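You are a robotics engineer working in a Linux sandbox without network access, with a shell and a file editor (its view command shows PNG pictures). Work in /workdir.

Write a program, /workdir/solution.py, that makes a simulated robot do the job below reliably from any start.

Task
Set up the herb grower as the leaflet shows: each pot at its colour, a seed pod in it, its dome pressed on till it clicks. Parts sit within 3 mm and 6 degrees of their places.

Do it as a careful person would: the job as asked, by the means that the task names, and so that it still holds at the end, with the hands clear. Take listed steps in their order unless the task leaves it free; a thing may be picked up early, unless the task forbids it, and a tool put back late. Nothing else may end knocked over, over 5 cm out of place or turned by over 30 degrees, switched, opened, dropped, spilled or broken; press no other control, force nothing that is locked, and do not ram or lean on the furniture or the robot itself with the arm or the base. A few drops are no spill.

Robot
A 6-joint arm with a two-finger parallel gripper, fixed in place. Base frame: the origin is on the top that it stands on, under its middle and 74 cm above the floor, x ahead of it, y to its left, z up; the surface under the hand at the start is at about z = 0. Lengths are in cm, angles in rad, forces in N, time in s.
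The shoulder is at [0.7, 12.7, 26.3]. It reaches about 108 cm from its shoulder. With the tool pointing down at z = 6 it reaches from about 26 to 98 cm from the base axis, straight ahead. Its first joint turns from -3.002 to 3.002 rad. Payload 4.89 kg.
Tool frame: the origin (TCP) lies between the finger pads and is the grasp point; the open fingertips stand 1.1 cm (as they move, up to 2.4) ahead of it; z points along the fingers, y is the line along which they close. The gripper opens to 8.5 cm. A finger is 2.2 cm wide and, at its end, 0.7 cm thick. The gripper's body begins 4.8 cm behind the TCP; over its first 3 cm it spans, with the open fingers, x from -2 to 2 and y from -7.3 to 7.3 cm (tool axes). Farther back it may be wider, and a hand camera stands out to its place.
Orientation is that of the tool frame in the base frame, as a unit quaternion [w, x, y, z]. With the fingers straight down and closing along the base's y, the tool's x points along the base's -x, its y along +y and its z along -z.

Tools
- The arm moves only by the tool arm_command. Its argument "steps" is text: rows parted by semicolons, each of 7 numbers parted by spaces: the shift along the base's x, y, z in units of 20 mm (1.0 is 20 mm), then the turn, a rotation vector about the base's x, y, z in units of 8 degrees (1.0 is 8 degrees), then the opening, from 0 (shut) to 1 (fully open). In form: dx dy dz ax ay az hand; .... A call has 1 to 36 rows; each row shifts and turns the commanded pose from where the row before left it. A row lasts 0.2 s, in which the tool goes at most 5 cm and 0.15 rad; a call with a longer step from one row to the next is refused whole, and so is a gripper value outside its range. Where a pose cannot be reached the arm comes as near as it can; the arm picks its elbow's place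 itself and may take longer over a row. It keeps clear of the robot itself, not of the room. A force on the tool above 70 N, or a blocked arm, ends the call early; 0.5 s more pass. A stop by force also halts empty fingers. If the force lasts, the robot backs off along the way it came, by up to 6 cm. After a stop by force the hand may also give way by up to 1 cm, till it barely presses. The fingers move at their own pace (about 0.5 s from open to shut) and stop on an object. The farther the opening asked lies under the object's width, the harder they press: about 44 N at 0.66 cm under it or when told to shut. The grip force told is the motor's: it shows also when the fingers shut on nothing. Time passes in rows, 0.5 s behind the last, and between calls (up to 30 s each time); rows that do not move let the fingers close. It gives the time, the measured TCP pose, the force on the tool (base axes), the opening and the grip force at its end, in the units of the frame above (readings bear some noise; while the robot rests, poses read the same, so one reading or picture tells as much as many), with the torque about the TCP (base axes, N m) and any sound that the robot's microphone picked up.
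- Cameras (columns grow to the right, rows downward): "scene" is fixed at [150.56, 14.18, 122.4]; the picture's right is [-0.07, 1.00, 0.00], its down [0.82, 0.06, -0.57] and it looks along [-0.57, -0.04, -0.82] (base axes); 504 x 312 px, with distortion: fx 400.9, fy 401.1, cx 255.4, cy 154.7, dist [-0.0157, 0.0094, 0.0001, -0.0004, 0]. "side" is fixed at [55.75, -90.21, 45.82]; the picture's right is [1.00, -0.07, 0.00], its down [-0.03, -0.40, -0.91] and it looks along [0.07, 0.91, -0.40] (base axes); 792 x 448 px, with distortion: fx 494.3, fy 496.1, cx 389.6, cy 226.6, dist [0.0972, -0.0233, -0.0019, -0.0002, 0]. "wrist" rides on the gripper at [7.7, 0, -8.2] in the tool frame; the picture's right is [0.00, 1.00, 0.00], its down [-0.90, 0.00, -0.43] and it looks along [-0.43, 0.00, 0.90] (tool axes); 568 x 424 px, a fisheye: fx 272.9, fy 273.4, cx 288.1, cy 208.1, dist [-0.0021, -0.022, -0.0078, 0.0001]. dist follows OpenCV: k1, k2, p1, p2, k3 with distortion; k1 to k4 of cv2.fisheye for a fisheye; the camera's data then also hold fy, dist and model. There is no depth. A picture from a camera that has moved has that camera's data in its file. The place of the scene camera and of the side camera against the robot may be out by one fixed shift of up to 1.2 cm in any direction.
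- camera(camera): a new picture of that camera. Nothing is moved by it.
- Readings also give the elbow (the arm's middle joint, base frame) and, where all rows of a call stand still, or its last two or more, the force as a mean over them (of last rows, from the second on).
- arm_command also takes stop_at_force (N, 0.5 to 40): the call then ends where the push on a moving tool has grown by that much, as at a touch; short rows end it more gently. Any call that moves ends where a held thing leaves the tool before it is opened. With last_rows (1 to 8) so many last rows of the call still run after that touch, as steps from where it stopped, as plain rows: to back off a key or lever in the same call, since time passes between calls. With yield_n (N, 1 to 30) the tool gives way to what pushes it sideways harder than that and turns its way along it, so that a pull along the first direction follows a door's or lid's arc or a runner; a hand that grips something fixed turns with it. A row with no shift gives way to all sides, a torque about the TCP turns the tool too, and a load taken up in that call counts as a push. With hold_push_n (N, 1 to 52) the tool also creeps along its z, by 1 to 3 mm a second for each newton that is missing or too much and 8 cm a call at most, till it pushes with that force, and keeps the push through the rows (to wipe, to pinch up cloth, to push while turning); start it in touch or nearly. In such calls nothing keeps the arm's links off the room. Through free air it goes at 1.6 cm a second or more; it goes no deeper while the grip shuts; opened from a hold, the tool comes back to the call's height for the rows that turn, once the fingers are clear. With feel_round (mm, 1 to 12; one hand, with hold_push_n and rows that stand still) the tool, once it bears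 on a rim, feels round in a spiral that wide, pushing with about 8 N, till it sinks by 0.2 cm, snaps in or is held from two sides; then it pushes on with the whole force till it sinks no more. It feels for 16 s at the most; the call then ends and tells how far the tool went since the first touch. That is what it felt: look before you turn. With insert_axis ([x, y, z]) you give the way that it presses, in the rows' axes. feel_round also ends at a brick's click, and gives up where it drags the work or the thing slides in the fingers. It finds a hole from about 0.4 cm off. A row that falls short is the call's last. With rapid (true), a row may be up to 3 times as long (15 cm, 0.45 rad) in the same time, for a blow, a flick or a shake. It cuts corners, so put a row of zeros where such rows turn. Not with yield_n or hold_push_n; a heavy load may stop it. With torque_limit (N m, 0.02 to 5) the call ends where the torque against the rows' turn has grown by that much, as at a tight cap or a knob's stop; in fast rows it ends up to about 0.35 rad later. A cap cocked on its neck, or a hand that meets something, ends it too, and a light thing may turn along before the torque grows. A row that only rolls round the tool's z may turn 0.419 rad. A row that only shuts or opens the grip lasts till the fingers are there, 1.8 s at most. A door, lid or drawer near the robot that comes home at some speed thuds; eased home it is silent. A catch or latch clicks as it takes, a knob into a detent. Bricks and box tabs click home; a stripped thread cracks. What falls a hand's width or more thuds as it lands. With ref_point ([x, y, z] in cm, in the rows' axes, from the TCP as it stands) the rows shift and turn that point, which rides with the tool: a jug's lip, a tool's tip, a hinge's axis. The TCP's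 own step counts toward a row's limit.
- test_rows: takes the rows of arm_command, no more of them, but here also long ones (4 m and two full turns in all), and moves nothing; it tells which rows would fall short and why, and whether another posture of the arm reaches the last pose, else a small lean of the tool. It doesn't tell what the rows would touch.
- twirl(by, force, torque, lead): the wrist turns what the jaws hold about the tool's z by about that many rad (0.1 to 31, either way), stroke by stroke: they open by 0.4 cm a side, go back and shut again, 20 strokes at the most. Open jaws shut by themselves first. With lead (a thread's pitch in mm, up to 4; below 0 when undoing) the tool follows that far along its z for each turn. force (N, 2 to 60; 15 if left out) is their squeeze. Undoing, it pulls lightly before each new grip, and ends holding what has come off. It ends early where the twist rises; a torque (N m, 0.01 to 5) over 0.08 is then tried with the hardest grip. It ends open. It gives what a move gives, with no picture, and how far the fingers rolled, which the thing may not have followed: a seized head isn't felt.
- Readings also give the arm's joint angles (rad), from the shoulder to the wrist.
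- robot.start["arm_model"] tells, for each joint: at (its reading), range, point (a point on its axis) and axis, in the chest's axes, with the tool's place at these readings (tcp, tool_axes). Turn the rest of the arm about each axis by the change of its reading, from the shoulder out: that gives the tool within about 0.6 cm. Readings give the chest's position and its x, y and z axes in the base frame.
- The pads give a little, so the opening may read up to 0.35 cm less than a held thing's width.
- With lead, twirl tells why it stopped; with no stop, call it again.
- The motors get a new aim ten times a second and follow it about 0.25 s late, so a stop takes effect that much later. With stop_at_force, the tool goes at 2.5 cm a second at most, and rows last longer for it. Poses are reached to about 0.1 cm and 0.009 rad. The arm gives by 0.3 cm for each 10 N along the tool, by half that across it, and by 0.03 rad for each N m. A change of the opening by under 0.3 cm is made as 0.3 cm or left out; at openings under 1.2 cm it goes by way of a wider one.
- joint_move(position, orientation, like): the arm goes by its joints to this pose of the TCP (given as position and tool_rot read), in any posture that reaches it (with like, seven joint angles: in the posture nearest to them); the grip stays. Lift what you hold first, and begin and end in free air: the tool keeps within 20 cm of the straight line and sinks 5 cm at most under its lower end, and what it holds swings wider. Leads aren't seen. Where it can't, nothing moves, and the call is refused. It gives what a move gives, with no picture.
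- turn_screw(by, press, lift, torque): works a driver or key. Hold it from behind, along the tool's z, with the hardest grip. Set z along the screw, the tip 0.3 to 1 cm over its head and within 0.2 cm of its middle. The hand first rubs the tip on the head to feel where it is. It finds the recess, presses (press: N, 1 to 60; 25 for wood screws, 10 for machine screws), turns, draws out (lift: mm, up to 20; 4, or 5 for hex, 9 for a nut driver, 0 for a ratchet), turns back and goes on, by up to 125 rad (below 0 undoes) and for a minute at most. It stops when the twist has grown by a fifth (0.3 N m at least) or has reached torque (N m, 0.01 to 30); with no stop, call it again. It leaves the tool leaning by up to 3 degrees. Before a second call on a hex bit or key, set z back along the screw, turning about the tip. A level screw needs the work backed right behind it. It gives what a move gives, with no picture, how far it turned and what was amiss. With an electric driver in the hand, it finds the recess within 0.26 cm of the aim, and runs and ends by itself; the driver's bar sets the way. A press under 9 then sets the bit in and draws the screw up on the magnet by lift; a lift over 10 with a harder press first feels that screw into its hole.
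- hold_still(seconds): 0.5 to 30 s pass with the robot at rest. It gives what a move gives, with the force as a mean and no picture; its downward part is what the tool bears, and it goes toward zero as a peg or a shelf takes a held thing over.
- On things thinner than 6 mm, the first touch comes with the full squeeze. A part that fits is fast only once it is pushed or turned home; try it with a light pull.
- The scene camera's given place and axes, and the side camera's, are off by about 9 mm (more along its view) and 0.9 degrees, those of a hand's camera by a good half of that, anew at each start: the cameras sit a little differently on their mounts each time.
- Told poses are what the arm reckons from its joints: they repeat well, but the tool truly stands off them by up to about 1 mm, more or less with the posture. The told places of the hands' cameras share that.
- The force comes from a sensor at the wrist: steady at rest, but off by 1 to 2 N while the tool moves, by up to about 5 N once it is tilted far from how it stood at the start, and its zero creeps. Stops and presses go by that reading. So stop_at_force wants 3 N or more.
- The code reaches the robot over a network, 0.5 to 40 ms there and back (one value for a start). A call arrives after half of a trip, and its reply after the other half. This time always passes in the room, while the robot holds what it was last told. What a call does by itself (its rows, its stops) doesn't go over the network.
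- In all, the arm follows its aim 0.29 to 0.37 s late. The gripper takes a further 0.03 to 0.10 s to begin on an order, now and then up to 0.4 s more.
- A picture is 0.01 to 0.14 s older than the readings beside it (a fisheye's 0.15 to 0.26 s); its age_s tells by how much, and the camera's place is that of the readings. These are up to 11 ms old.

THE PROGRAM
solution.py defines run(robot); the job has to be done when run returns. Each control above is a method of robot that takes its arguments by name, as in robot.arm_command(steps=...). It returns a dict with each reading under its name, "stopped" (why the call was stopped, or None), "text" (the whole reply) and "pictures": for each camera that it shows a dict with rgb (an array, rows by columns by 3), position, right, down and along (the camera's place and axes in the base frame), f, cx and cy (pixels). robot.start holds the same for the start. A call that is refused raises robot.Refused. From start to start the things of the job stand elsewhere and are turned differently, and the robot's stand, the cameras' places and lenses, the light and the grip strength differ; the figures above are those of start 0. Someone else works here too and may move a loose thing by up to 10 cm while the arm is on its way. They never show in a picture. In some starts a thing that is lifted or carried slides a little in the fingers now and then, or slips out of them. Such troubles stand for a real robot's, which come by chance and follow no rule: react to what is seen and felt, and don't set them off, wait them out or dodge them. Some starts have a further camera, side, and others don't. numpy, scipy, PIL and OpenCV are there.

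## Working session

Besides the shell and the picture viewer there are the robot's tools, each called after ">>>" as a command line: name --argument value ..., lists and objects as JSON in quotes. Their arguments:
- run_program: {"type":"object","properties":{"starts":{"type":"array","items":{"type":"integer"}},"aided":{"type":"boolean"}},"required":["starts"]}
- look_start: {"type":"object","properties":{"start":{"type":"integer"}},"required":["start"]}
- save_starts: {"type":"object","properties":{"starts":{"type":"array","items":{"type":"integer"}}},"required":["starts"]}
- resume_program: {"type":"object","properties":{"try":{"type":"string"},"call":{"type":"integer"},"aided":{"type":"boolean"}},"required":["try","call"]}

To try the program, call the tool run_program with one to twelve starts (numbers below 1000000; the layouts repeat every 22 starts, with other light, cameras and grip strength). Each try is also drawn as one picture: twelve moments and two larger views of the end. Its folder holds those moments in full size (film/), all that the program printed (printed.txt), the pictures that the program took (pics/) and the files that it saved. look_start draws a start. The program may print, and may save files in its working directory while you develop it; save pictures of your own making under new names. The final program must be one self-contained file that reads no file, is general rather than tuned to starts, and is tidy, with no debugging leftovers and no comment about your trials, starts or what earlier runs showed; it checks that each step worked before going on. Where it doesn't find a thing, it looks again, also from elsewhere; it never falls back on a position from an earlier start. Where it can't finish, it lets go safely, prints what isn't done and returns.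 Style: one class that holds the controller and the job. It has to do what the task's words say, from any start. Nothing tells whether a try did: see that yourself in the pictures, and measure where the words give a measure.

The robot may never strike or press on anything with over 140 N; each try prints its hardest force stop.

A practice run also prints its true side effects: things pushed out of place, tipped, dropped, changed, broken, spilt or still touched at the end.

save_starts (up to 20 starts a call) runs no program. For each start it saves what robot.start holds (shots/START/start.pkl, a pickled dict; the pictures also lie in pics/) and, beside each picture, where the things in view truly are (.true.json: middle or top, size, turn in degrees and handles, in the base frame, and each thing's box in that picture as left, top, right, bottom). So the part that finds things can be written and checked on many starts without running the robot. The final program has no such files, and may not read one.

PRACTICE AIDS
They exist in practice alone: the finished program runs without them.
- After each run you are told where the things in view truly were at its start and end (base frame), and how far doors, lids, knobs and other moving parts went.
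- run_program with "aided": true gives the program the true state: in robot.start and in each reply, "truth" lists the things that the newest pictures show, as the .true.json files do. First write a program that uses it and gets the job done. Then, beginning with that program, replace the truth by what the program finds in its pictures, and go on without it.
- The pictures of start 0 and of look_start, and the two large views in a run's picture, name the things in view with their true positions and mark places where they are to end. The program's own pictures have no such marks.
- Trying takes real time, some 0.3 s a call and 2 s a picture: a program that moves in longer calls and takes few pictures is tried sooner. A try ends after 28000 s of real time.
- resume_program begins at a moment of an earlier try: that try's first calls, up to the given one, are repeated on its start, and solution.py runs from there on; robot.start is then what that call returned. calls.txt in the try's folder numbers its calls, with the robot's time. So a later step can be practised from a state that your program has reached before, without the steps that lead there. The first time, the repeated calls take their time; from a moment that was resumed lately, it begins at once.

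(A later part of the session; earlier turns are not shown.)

>>> run_program --starts '[0,1,2,3,4,5,6,7,8,9,10]' --aided true

```text
start 0: the program ran to its end; ended at 57 s after 49 calls; force stops 0; side effects: none; picture: runs/009_start0/film.png
truly, at the start (base frame, cm): herb grower base middle [56.3, 8.7, 3.5], turned 45.0 degrees; bamboo deck middle [86.7, 20.3, 2.0], turned 138.0 degrees; water gauge middle [90.1, 43.9, 5.4], turned -132.0 degrees; green net pot middle [48.1, -15.5, 3.4], turned -135.0 degrees; peat seed pod middle [44.1, -20.0, 3.5], turned -52.0 degrees; purple net pot middle [67.8, -22.2, 2.1], turned 133.0 degrees; peat seed pod middle [56.2, -34.8, 3.5], turned 124.0 degrees; yellow net pot middle [42.6, -6.6, 3.4], turned 10.0 degrees; peat seed pod middle [20.4, -5.6, 2.7], turned 6.0 degrees; red net pot middle [53.7, -21.2, 3.4], turned -135.0 degrees; peat seed pod middle [51.6, -29.1, 3.5], turned 86.0 degrees; lamp post middle [103.7, 31.4, 2.4], turned 48.0 degrees; grow lamp middle [94.5, 28.8, 3.4], turned -42.0 degrees; seedling dome middle [38.9, -26.3, 2.5], turned -47.0 degrees; seedling dome middle [45.3, -40.9, 2.5], turned -175.0 degrees; seedling dome middle [31.5, -20.4, 2.5], turned 51.0 degrees
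truly, at the end (base frame, cm): herb grower base middle [56.3, 8.7, 3.5], turned 45.0 degrees; bamboo deck middle [86.7, 20.3, 2.0], turned 138.0 degrees; water gauge middle [90.1, 43.9, 5.4], turned -132.0 degrees; green net pot middle [48.1, -15.5, 3.4], turned -135.0 degrees; peat seed pod middle [44.1, -20.0, 3.5], turned -52.0 degrees; purple net pot middle [67.8, -22.2, 2.1], turned 133.0 degrees; peat seed pod middle [56.2, -34.8, 3.5], turned 124.0 degrees; yellow net pot middle [42.6, -6.6, 3.4], turned 10.0 degrees; peat seed pod middle [20.4, -5.6, 2.7], turned 6.0 degrees; red net pot middle [53.7, -21.2, 3.4], turned -135.0 degrees; peat seed pod middle [51.6, -29.1, 3.5], turned 86.0 degrees; lamp post middle [103.7, 31.4, 2.4], turned 48.0 degrees; grow lamp middle [94.5, 28.8, 3.4], turned -42.0 degrees; seedling dome middle [38.9, -26.3, 2.5], turned -47.0 degrees; seedling dome middle [45.3, -40.9, 2.5], turned -175.0 degrees; seedling dome middle [31.5, -20.4, 2.5], turned 51.0 degrees

start 1: the program ran to its end; ended at 60 s after 49 calls; force stops 0; side effects: none; picture: runs/009_start1/film.png
truly, at the start (base frame, cm): herb grower base middle [44.7, -1.0, 3.5], turned -41.0 degrees; bamboo deck middle [77.1, 7.0, 2.0], turned 130.0 degrees; water gauge middle [83.4, 30.0, 5.4], turned -140.0 degrees; green net pot middle [36.2, -27.7, 3.4], turned -136.0 degrees; peat seed pod middle [28.4, -30.5, 3.5], turned 147.0 degrees; purple net pot middle [49.7, -28.0, 2.6], turned 139.0 degrees; peat seed pod middle [45.3, -49.3, 2.7], turned 134.0 degrees; yellow net pot middle [30.6, -22.0, 3.4], turned -136.0 degrees; peat seed pod middle [20.1, -21.1, 1.4], turned 40.0 degrees; red net pot middle [45.3, -38.5, 3.4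], turned 14.0 degrees; peat seed pod middle [35.7, -39.4, 3.5], turned -136.0 degrees; lamp post middle [95.4, 15.9, 2.4], turned 40.0 degrees; grow lamp middle [89.2, 8.4, 3.4], turned -49.0 degrees; seedling dome middle [24.0, -39.6, 2.5], turned -136.0 degrees; seedling dome middle [37.6, -53.7, 2.5], turned 114.0 degrees; seedling dome middle [18.4, -33.9, 2.5], turned -136.0 degrees
truly, at the end (base frame, cm): herb grower base middle [44.7, -1.0, 3.5], turned -41.0 degrees; bamboo deck middle [77.1, 7.0, 2.0], turned 130.0 degrees; water gauge middle [83.4, 30.0, 5.4], turned -140.0 degrees; green net pot middle [36.2, -27.7, 3.4], turned -136.0 degrees; peat seed pod middle [28.4, -30.5, 3.5], turned 147.0 degrees; purple net pot middle [49.7, -28.0, 2.6], turned 139.0 degrees; peat seed pod middle [45.3, -49.3, 2.7], turned 134.0 degrees; yellow net pot middle [30.6, -22.0, 3.4], turned -136.0 degrees; peat seed pod middle [20.1, -21.1, 1.4], turned 40.0 degrees; red net pot middle [45.3, -38.5, 3.4], turned 14.0 degrees; peat seed pod middle [35.7, -39.4, 3.5], turned -136.0 degrees; lamp post middle [95.4, 15.9, 2.4], turned 40.0 degrees; grow lamp middle [89.2, 8.4, 3.4], turned -49.0 degrees; seedling dome middle [24.0, -39.6, 2.5], turned -136.0 degrees; seedling dome middle [37.6, -53.7, 2.5], turned 114.0 degrees; seedling dome middle [18.4, -33.9, 2.5], turned -136.0 degrees

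start 2: the program ran to its end; ended at 59 s after 49 calls; force stops 0; side effects: none; picture: runs/009_start2/film.png
truly, at the start (base frame, cm): herb grower base middle [48.8, 2.1, 3.5], turned 45.0 degrees; bamboo deck middle [79.1, 14.1, 2.0], turned 136.0 degrees; water gauge middle [83.0, 37.7, 5.4], turned -134.0 degrees; green net pot middle [40.2, -20.4, 3.4], turned -125.0 degrees; peat seed pod middle [35.5, -26.7, 3.5], turned 65.0 degrees; purple net pot middle [62.5, -17.6, 2.6], turned -116.0 degrees; peat seed pod middle [51.1, -40.4, 3.5], turned -44.0 degrees; yellow net pot middle [36.1, -14.1, 3.4], turned -172.0 degrees; peat seed pod middle [28.9, -20.7, 3.5], turned 61.0 degrees; red net pot middle [44.6, -29.9, 3.4], turned 130.0 degrees; peat seed pod middle [39.6, -34.4, 3.5], turned -135.0 degrees; lamp post middle [96.3, 24.9, 2.4], turned 46.0 degrees; grow lamp middle [87.1, 22.4, 3.4], turned -44.0 degrees; seedling dome middle [27.9, -34.6, 2.5], turned -135.0 degrees; seedling dome middle [41.8, -44.9, 2.5], turned 98.0 degrees; seedling dome middle [22.3, -28.9, 2.5], turned -135.0 degrees
truly, at the end (base frame, cm): herb grower base middle [48.8, 2.1, 3.5], turned 45.0 degrees; bamboo deck middle [79.1, 14.1, 2.0], turned 136.0 degrees; water gauge middle [83.0, 37.7, 5.4], turned -134.0 degrees; green net pot middle [40.2, -20.4, 3.4], turned -125.0 degrees; peat seed pod middle [35.5, -26.7, 3.5], turned 65.0 degrees; purple net pot middle [62.5, -17.6, 2.6], turned -116.0 degrees; peat seed pod middle [51.1, -40.4, 3.5], turned -44.0 degrees; yellow net pot middle [36.1, -14.1, 3.4], turned -172.0 degrees; peat seed pod middle [28.9, -20.7, 3.5], turned 61.0 degrees; red net pot middle [44.6, -29.9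, 3.4], turned 130.0 degrees; peat seed pod middle [39.6, -34.4, 3.5], turned -135.0 degrees; lamp post middle [96.3, 24.9, 2.4], turned 46.0 degrees; grow lamp middle [87.1, 22.4, 3.4], turned -44.0 degrees; seedling dome middle [27.9, -34.6, 2.5], turned -135.0 degrees; seedling dome middle [41.8, -44.9, 2.5], turned 98.0 degrees; seedling dome middle [22.3, -28.9, 2.5], turned -135.0 degrees

start 3: the program ran to its end; ended at 57 s after 49 calls; force stops 0; side effects: none; picture: runs/009_start3/film.png
truly, at the start (base frame, cm): herb grower base middle [49.7, 2.1, 3.5], turned 148.0 degrees; bamboo deck middle [80.4, 12.8, 2.0], turned 141.0 degrees; water gauge middle [82.3, 36.6, 5.4], turned -129.0 degrees; green net pot middle [41.0, -22.6, 3.4], turned -135.0 degrees; peat seed pod middle [33.9, -25.7, 3.5], turned 77.0 degrees; purple net pot middle [52.9, -37.9, 3.4], turned -140.0 degrees; peat seed pod middle [46.3, -40.0, 3.5], turned -135.0 degrees; yellow net pot middle [35.4, -17.0, 3.4], turned -135.0 degrees; peat seed pod middle [24.4, -21.7, 3.5], turned -22.0 degrees; red net pot middle [47.1, -31.4, 3.4], turned -174.0 degrees; peat seed pod middle [40.7, -34.3, 3.5], turned -135.0 degrees; lamp post middle [96.7, 24.9, 2.4], turned 51.0 degrees; grow lamp middle [87.7, 21.8, 3.4], turned -39.0 degrees; seedling dome middle [29.0, -34.6, 2.5], turned -135.0 degrees; seedling dome middle [43.1, -45.8, 2.5], turned -78.0 degrees; seedling dome middle [23.3, -29.0, 2.5], turned -135.0 degrees
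truly, at the end (base frame, cm): herb grower base middle [49.7, 2.1, 3.5], turned 148.0 degrees; bamboo deck middle [80.4, 12.8, 2.0], turned 141.0 degrees; water gauge middle [82.3, 36.6, 5.4], turned -129.0 degrees; green net pot middle [41.0, -22.6, 3.4], turned -135.0 degrees; peat seed pod middle [33.9, -25.7, 3.5], turned 77.0 degrees; purple net pot middle [52.9, -37.9, 3.4], turned -140.0 degrees; peat seed pod middle [46.3, -40.0, 3.5], turned -135.0 degrees; yellow net pot middle [35.4, -17.0, 3.4], turned -135.0 degrees; peat seed pod middle [24.4, -21.7, 3.5], turned -22.0 degrees; red net pot middle [47.1, -31.4, 3.4], turned -174.0 degrees; peat seed pod middle [40.7, -34.3, 3.5], turned -135.0 degrees; lamp post middle [96.7, 24.9, 2.4], turned 51.0 degrees; grow lamp middle [87.7, 21.8, 3.4], turned -39.0 degrees; seedling dome middle [29.0, -34.6, 2.5], turned -135.0 degrees; seedling dome middle [43.1, -45.8, 2.5], turned -78.0 degrees; seedling dome middle [23.3, -29.0, 2.5], turned -135.0 degrees

start 4: the program ran to its end; ended at 57 s after 49 calls; force stops 0; side effects: none; picture: runs/009_start4/film.png
truly, at the start (base frame, cm): herb grower base middle [52.8, 5.8, 3.5], turned -64.0 degrees; bamboo deck middle [87.8, 18.7, 2.0], turned 137.0 degrees; water gauge middle [91.4, 42.3, 5.4], turned -133.0 degrees; green net pot middle [49.5, -15.4, 3.4], turned 106.0 degrees; peat seed pod middle [43.8, -19.4, 3.5], turned -36.0 degrees; purple net pot middle [64.6, -18.8, 2.6], turned 8.0 degrees; peat seed pod middle [55.1, -37.3, 3.5], turned -64.0 degrees; yellow net pot middle [42.4, -9.9, 3.4], turned -135.0 degrees; peat seed pod middle [34.5, -16.5, 3.5], turned -177.0 degrees; red net pot middle [57.1, -24.2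, 3.4], turned 31.0 degrees; peat seed pod middle [50.5, -29.0, 3.5], turned 37.0 degrees; lamp post middle [104.9, 29.7, 2.4], turned 47.0 degrees; grow lamp middle [92.8, 29.9, 3.4], turned -41.0 degrees; seedling dome middle [36.1, -27.6, 2.5], turned -135.0 degrees; seedling dome middle [48.7, -44.8, 2.2], turned -26.0 degrees; seedling dome middle [30.4, -21.9, 2.5], turned -135.0 degrees
truly, at the end (base frame, cm): herb grower base middle [52.8, 5.8, 3.5], turned -64.0 degrees; bamboo deck middle [87.8, 18.7, 2.0], turned 137.0 degrees; water gauge middle [91.4, 42.3, 5.4], turned -133.0 degrees; green net pot middle [49.5, -15.4, 3.4], turned 106.0 degrees; peat seed pod middle [43.8, -19.4, 3.5], turned -36.0 degrees; purple net pot middle [64.6, -18.8, 2.6], turned 8.0 degrees; peat seed pod middle [55.1, -37.3, 3.5], turned -64.0 degrees; yellow net pot middle [42.4, -9.9, 3.4], turned -135.0 degrees; peat seed pod middle [34.5, -16.5, 3.5], turned -177.0 degrees; red net pot middle [57.1, -24.2, 3.4], turned 31.0 degrees; peat seed pod middle [50.5, -29.0, 3.5], turned 37.0 degrees; lamp post middle [104.9, 29.7, 2.4], turned 47.0 degrees; grow lamp middle [92.8, 29.9, 3.4], turned -41.0 degrees; seedling dome middle [36.1, -27.6, 2.5], turned -135.0 degrees; seedling dome middle [48.7, -44.8, 2.2], turned -26.0 degrees; seedling dome middle [30.4, -21.9, 2.5], turned -135.0 degrees

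start 5: the program ran to its end; ended at 58 s after 49 calls; force stops 0; side effects: none; picture: runs/009_start5/film.png
truly, at the start (base frame, cm): herb grower base middle [53.3, 4.8, 3.5], turned 41.0 degrees; bamboo deck middle [84.5, 13.6, 2.0], turned 150.0 degrees; water gauge middle [82.6, 37.4, 5.4], turned -120.0 degrees; green net pot middle [44.6, -19.1, 3.4], turned -135.0 degrees; peat seed pod middle [35.4, -24.5, 3.5], turned -37.0 degrees; purple net pot middle [56.5, -18.3, 2.6], turned 139.0 degrees; peat seed pod middle [51.9, -33.1, 3.5], turned -134.0 degrees; yellow net pot middle [40.1, -10.4, 3.4], turned 156.0 degrees; peat seed pod middle [24.9, -9.9, 2.7], turned -159.0 degrees; red net pot middle [50.2, -24.7, 3.4], turned -135.0 degrees; peat seed pod middle [44.2, -30.8, 3.5], turned -135.0 degrees; lamp post middle [98.6, 28.2, 2.4], turned 60.0 degrees; grow lamp middle [90.2, 23.6, 3.4], turned -30.0 degrees; seedling dome middle [31.3, -32.3, 2.5], turned 69.0 degrees; seedling dome middle [49.9, -44.8, 2.2], turned 62.0 degrees; seedling dome middle [26.0, -26.2, 2.5], turned -64.0 degrees
truly, at the end (base frame, cm): herb grower base middle [53.3, 4.8, 3.5], turned 41.0 degrees; bamboo deck middle [84.5, 13.6, 2.0], turned 150.0 degrees; water gauge middle [82.6, 37.4, 5.4], turned -120.0 degrees; green net pot middle [44.6, -19.1, 3.4], turned -135.0 degrees; peat seed pod middle [35.4, -24.5, 3.5], turned -37.0 degrees; purple net pot middle [56.5, -18.3, 2.6], turned 139.0 degrees; peat seed pod middle [51.9, -33.1, 3.5], turned -134.0 degrees; yellow net pot middle [40.1, -10.4, 3.4], turned 156.0 degrees; peat seed pod middle [24.9, -9.9, 2.7], turned -159.0 degrees; red net pot middle [50.2, -24.7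, 3.4], turned -135.0 degrees; peat seed pod middle [44.2, -30.8, 3.5], turned -135.0 degrees; lamp post middle [98.6, 28.2, 2.4], turned 60.0 degrees; grow lamp middle [90.2, 23.6, 3.4], turned -30.0 degrees; seedling dome middle [31.3, -32.3, 2.5], turned 69.0 degrees; seedling dome middle [49.9, -44.8, 2.2], turned 62.0 degrees; seedling dome middle [26.0, -26.2, 2.5], turned -64.0 degrees

start 6: the program ran to its end; ended at 56 s after 49 calls; force stops 0; side effects: none; picture: runs/009_start6/film.png
truly, at the start (base frame, cm): herb grower base middle [58.0, 8.3, 3.5], turned 43.0 degrees; bamboo deck middle [81.9, 19.7, 2.0], turned 133.0 degrees; water gauge middle [87.1, 43.0, 5.4], turned -137.0 degrees; green net pot middle [48.1, -15.5, 3.4], turned -135.0 degrees; peat seed pod middle [42.1, -21.6, 3.5], turned -135.0 degrees; purple net pot middle [62.2, -15.2, 2.6], turned 114.0 degrees; peat seed pod middle [56.5, -39.3, 2.7], turned -44.0 degrees; yellow net pot middle [42.0, -10.9, 3.4], turned -34.0 degrees; peat seed pod middle [36.4, -15.9, 3.5], turned -135.0 degrees; red net pot middle [55.9, -22.5, 3.4], turned 134.0 degrees; peat seed pod middle [44.1, -27.3, 3.5], turned 145.0 degrees; lamp post middle [99.7, 29.5, 2.4], turned 43.0 degrees; grow lamp middle [90.3, 27.6, 3.4], turned -47.0 degrees; seedling dome middle [36.1, -27.6, 2.5], turned -135.0 degrees; seedling dome middle [48.9, -36.2, 2.5], turned 59.0 degrees; seedling dome middle [31.3, -19.2, 2.5], turned -42.0 degrees
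truly, at the end (base frame, cm): herb grower base middle [58.0, 8.3, 3.5], turned 43.0 degrees; bamboo deck middle [81.9, 19.7, 2.0], turned 133.0 degrees; water gauge middle [87.1, 43.0, 5.4], turned -137.0 degrees; green net pot middle [48.1, -15.5, 3.4], turned -135.0 degrees; peat seed pod middle [42.1, -21.6, 3.5], turned -135.0 degrees; purple net pot middle [62.2, -15.2, 2.6], turned 114.0 degrees; peat seed pod middle [56.5, -39.3, 2.7], turned -44.0 degrees; yellow net pot middle [42.0, -10.9, 3.4], turned -34.0 degrees; peat seed pod middle [36.4, -15.9, 3.5], turned -135.0 degrees; red net pot middle [55.9, -22.5, 3.4], turned 134.0 degrees; peat seed pod middle [44.1, -27.3, 3.5], turned 145.0 degrees; lamp post middle [99.7, 29.5, 2.4], turned 43.0 degrees; grow lamp middle [90.3, 27.6, 3.4], turned -47.0 degrees; seedling dome middle [36.1, -27.6, 2.5], turned -135.0 degrees; seedling dome middle [48.9, -36.2, 2.5], turned 59.0 degrees; seedling dome middle [31.3, -19.2, 2.5], turned -42.0 degrees

start 7: the program ran to its end; ended at 56 s after 49 calls; force stops 0; side effects: none; picture: runs/009_start7/film.png
truly, at the start (base frame, cm): herb grower base middle [55.5, 9.0, 3.5], turned 51.0 degrees; bamboo deck middle [87.1, 22.1, 2.0], turned 129.0 degrees; water gauge middle [93.7, 45.0, 5.4], turned -141.0 degrees; green net pot middle [48.1, -15.5, 3.4], turned -135.0 degrees; peat seed pod middle [40.2, -21.3, 3.5], turned 169.0 degrees; purple net pot middle [63.0, -28.2, 3.4], turned -29.0 degrees; peat seed pod middle [60.0, -36.6, 2.7], turned 41.0 degrees; yellow net pot middle [42.3, -5.5, 3.4], turned 41.0 degrees; peat seed pod middle [38.5, -12.2, 3.5], turned -173.0 degrees; red net pot middle [53.7, -21.2,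 3.4], turned -135.0 degrees; peat seed pod middle [48.7, -24.0, 3.5], turned 45.0 degrees; lamp post middle [105.5, 30.7, 2.4], turned 39.0 degrees; grow lamp middle [96.0, 29.4, 3.4], turned -51.0 degrees; seedling dome middle [36.1, -27.6, 2.5], turned -135.0 degrees; seedling dome middle [42.1, -51.1, 1.7], turned 128.0 degrees; seedling dome middle [30.4, -21.9, 2.5], turned -135.0 degrees
truly, at the end (base frame, cm): herb grower base middle [55.5, 9.0, 3.5], turned 51.0 degrees; bamboo deck middle [87.1, 22.1, 2.0], turned 129.0 degrees; water gauge middle [93.7, 45.0, 5.4], turned -141.0 degrees; green net pot middle [48.1, -15.5, 3.4], turned -135.0 degrees; peat seed pod middle [40.2, -21.3, 3.5], turned 169.0 degrees; purple net pot middle [63.0, -28.2, 3.4], turned -29.0 degrees; peat seed pod middle [60.0, -36.6, 2.7], turned 41.0 degrees; yellow net pot middle [42.3, -5.5, 3.4], turned 41.0 degrees; peat seed pod middle [38.5, -12.2, 3.5], turned -173.0 degrees; red net pot middle [53.7, -21.2, 3.4], turned -135.0 degrees; peat seed pod middle [48.7, -24.0, 3.5], turned 45.0 degrees; lamp post middle [105.5, 30.7, 2.4], turned 39.0 degrees; grow lamp middle [96.0, 29.4, 3.4], turned -51.0 degrees; seedling dome middle [36.1, -27.6, 2.5], turned -135.0 degrees; seedling dome middle [42.1, -51.1, 1.7], turned 128.0 degrees; seedling dome middle [30.4, -21.9, 2.5], turned -135.0 degrees

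start 8: the program ran to its end; ended at 58 s after 49 calls; force stops 0; side effects: none; picture: runs/009_start8/film.png
truly, at the start (base frame, cm): herb grower base middle [49.7, 2.5, 3.5], turned -51.0 degrees; bamboo deck middle [83.3, 13.4, 2.0], turned 140.0 degrees; water gauge middle [85.6, 37.1, 5.4], turned -130.0 degrees; green net pot middle [42.6, -20.3, 3.4], turned 76.0 degrees; peat seed pod middle [38.5, -25.1, 3.5], turned -135.0 degrees; purple net pot middle [59.3, -28.1, 3.4], turned -25.0 degrees; peat seed pod middle [52.3, -39.2, 3.5], turned -111.0 degrees; yellow net pot middle [38.9, -13.4, 3.4], turned -135.0 degrees; peat seed pod middle [20.2, -14.1, 2.7], turned -58.0 degrees; red net pot middle [51.7, -22.7, 3.4], turned 22.0 degrees; peat seed pod middle [47.7, -29.8, 3.5], turned -46.0 degrees; lamp post middle [99.8, 25.2, 2.4], turned 50.0 degrees; grow lamp middle [90.7, 22.2, 3.4], turned -40.0 degrees; seedling dome middle [32.5, -31.1, 2.5], turned -135.0 degrees; seedling dome middle [44.6, -43.7, 2.5], turned -78.0 degrees; seedling dome middle [26.8, -22.4, 2.5], turned -145.0 degrees
truly, at the end (base frame, cm): herb grower base middle [49.7, 2.5, 3.5], turned -51.0 degrees; bamboo deck middle [83.3, 13.4, 2.0], turned 140.0 degrees; water gauge middle [85.6, 37.1, 5.4], turned -130.0 degrees; green net pot middle [42.6, -20.3, 3.4], turned 76.0 degrees; peat seed pod middle [38.5, -25.1, 3.5], turned -135.0 degrees; purple net pot middle [59.3, -28.1, 3.4], turned -25.0 degrees; peat seed pod middle [52.3, -39.2, 3.5], turned -111.0 degrees; yellow net pot middle [38.9, -13.4, 3.4], turned -135.0 degrees; peat seed pod middle [20.2, -14.1, 2.7], turned -58.0 degrees; red net pot middle [51.7, -22.7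, 3.4], turned 22.0 degrees; peat seed pod middle [47.7, -29.8, 3.5], turned -46.0 degrees; lamp post middle [99.8, 25.2, 2.4], turned 50.0 degrees; grow lamp middle [90.7, 22.2, 3.4], turned -40.0 degrees; seedling dome middle [32.5, -31.1, 2.5], turned -135.0 degrees; seedling dome middle [44.6, -43.7, 2.5], turned -78.0 degrees; seedling dome middle [26.8, -22.4, 2.5], turned -145.0 degrees

start 9: the program ran to its end; ended at 59 s after 49 calls; force stops 0; side effects: none; picture: runs/009_start9/film.png
truly, at the start (base frame, cm): herb grower base middle [51.7, 12.3, 3.5], turned -122.0 degrees; bamboo deck middle [88.0, 17.5, 2.0], turned 138.0 degrees; water gauge middle [91.3, 41.1, 5.4], turned -132.0 degrees; green net pot middle [48.1, -15.5, 3.4], turned -135.0 degrees; peat seed pod middle [41.5, -23.3, 3.5], turned 153.0 degrees; purple net pot middle [61.7, -27.2, 3.4], turned 171.0 degrees; peat seed pod middle [53.4, -32.9, 3.5], turned -135.0 degrees; yellow net pot middle [38.9, -13.4, 3.4], turned 170.0 degrees; peat seed pod middle [25.6, -1.0, 2.7], turned -175.0 degrees; red net pot middle [53.7, -21.2, 3.4], turned -135.0 degrees; peat seed pod middle [47.7, -27.2, 3.5], turned -135.0 degrees; lamp post middle [105.0, 28.7, 2.4], turned 48.0 degrees; grow lamp middle [95.8, 26.0, 3.4], turned -42.0 degrees; seedling dome middle [36.1, -27.6, 2.5], turned -135.0 degrees; seedling dome middle [32.4, -37.3, 1.7], turned 55.0 degrees; seedling dome middle [31.9, -18.6, 2.5], turned -15.0 degrees
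truly, at the end (base frame, cm): herb grower base middle [51.7, 12.3, 3.5], turned -122.0 degrees; bamboo deck middle [88.0, 17.5, 2.0], turned 138.0 degrees; water gauge middle [91.3, 41.1, 5.4], turned -132.0 degrees; green net pot middle [48.1, -15.5, 3.4], turned -135.0 degrees; peat seed pod middle [41.5, -23.3, 3.5], turned 153.0 degrees; purple net pot middle [61.7, -27.2, 3.4], turned 171.0 degrees; peat seed pod middle [53.4, -32.9, 3.5], turned -135.0 degrees; yellow net pot middle [38.9, -13.4, 3.4], turned 170.0 degrees; peat seed pod middle [25.6, -1.0, 2.7], turned -175.0 degrees; red net pot middle [53.7, -21.2, 3.4], turned -135.0 degrees; peat seed pod middle [47.7, -27.2, 3.5], turned -135.0 degrees; lamp post middle [105.0, 28.7, 2.4], turned 48.0 degrees; grow lamp middle [95.8, 26.0, 3.4], turned -42.0 degrees; seedling dome middle [36.1, -27.6, 2.5], turned -135.0 degrees; seedling dome middle [32.4, -37.3, 1.7], turned 55.0 degrees; seedling dome middle [31.9, -18.6, 2.5], turned -15.0 degrees

start 10: the program ran to its end; ended at 60 s after 49 calls; force stops 0; side effects: none; picture: runs/009_start10/film.png
truly, at the start (base frame, cm): herb grower base middle [52.3, 5.7, 3.5], turned 45.0 degrees; bamboo deck middle [86.8, 15.2, 2.0], turned 140.0 degrees; water gauge middle [89.3, 39.0, 5.4], turned -130.0 degrees; green net pot middle [45.7, -18.8, 3.4], turned 142.0 degrees; peat seed pod middle [36.9, -27.9, 3.5], turned 92.0 degrees; purple net pot middle [61.0, -22.2, 2.6], turned -96.0 degrees; peat seed pod middle [50.1, -38.3, 3.5], turned -176.0 degrees; yellow net pot middle [38.8, -14.1, 3.4], turned -140.0 degrees; peat seed pod middle [32.3, -16.0, 3.5], turned -1.0 degrees; red net pot middle [52.3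, -29.7, 3.4], turned 40.0 degrees; peat seed pod middle [44.8, -30.1, 3.5], turned 32.0 degrees; lamp post middle [103.4, 27.0, 2.4], turned 50.0 degrees; grow lamp middle [94.3, 24.0, 3.4], turned -40.0 degrees; seedling dome middle [31.0, -31.2, 2.5], turned -140.0 degrees; seedling dome middle [47.7, -45.7, 2.2], turned 34.0 degrees; seedling dome middle [25.8, -25.1, 2.5], turned -140.0 degrees
truly, at the end (base frame, cm): herb grower base middle [52.3, 5.7, 3.5], turned 45.0 degrees; bamboo deck middle [86.8, 15.2, 2.0], turned 140.0 degrees; water gauge middle [89.3, 39.0, 5.4], turned -130.0 degrees; green net pot middle [45.7, -18.8, 3.4], turned 142.0 degrees; peat seed pod middle [36.9, -27.9, 3.5], turned 92.0 degrees; purple net pot middle [61.0, -22.2, 2.6], turned -96.0 degrees; peat seed pod middle [50.1, -38.3, 3.5], turned -176.0 degrees; yellow net pot middle [38.8, -14.1, 3.4], turned -140.0 degrees; peat seed pod middle [32.3, -16.0, 3.5], turned -1.0 degrees; red net pot middle [52.3, -29.7, 3.4], turned 40.0 degrees; peat seed pod middle [44.8, -30.1, 3.5], turned 32.0 degrees; lamp post middle [103.4, 27.0, 2.4], turned 50.0 degrees; grow lamp middle [94.3, 24.0, 3.4], turned -40.0 degrees; seedling dome middle [31.0, -31.2, 2.5], turned -140.0 degrees; seedling dome middle [47.7, -45.7, 2.2], turned 34.0 degrees; seedling dome middle [25.8, -25.1, 2.5], turned -140.0 degrees
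```

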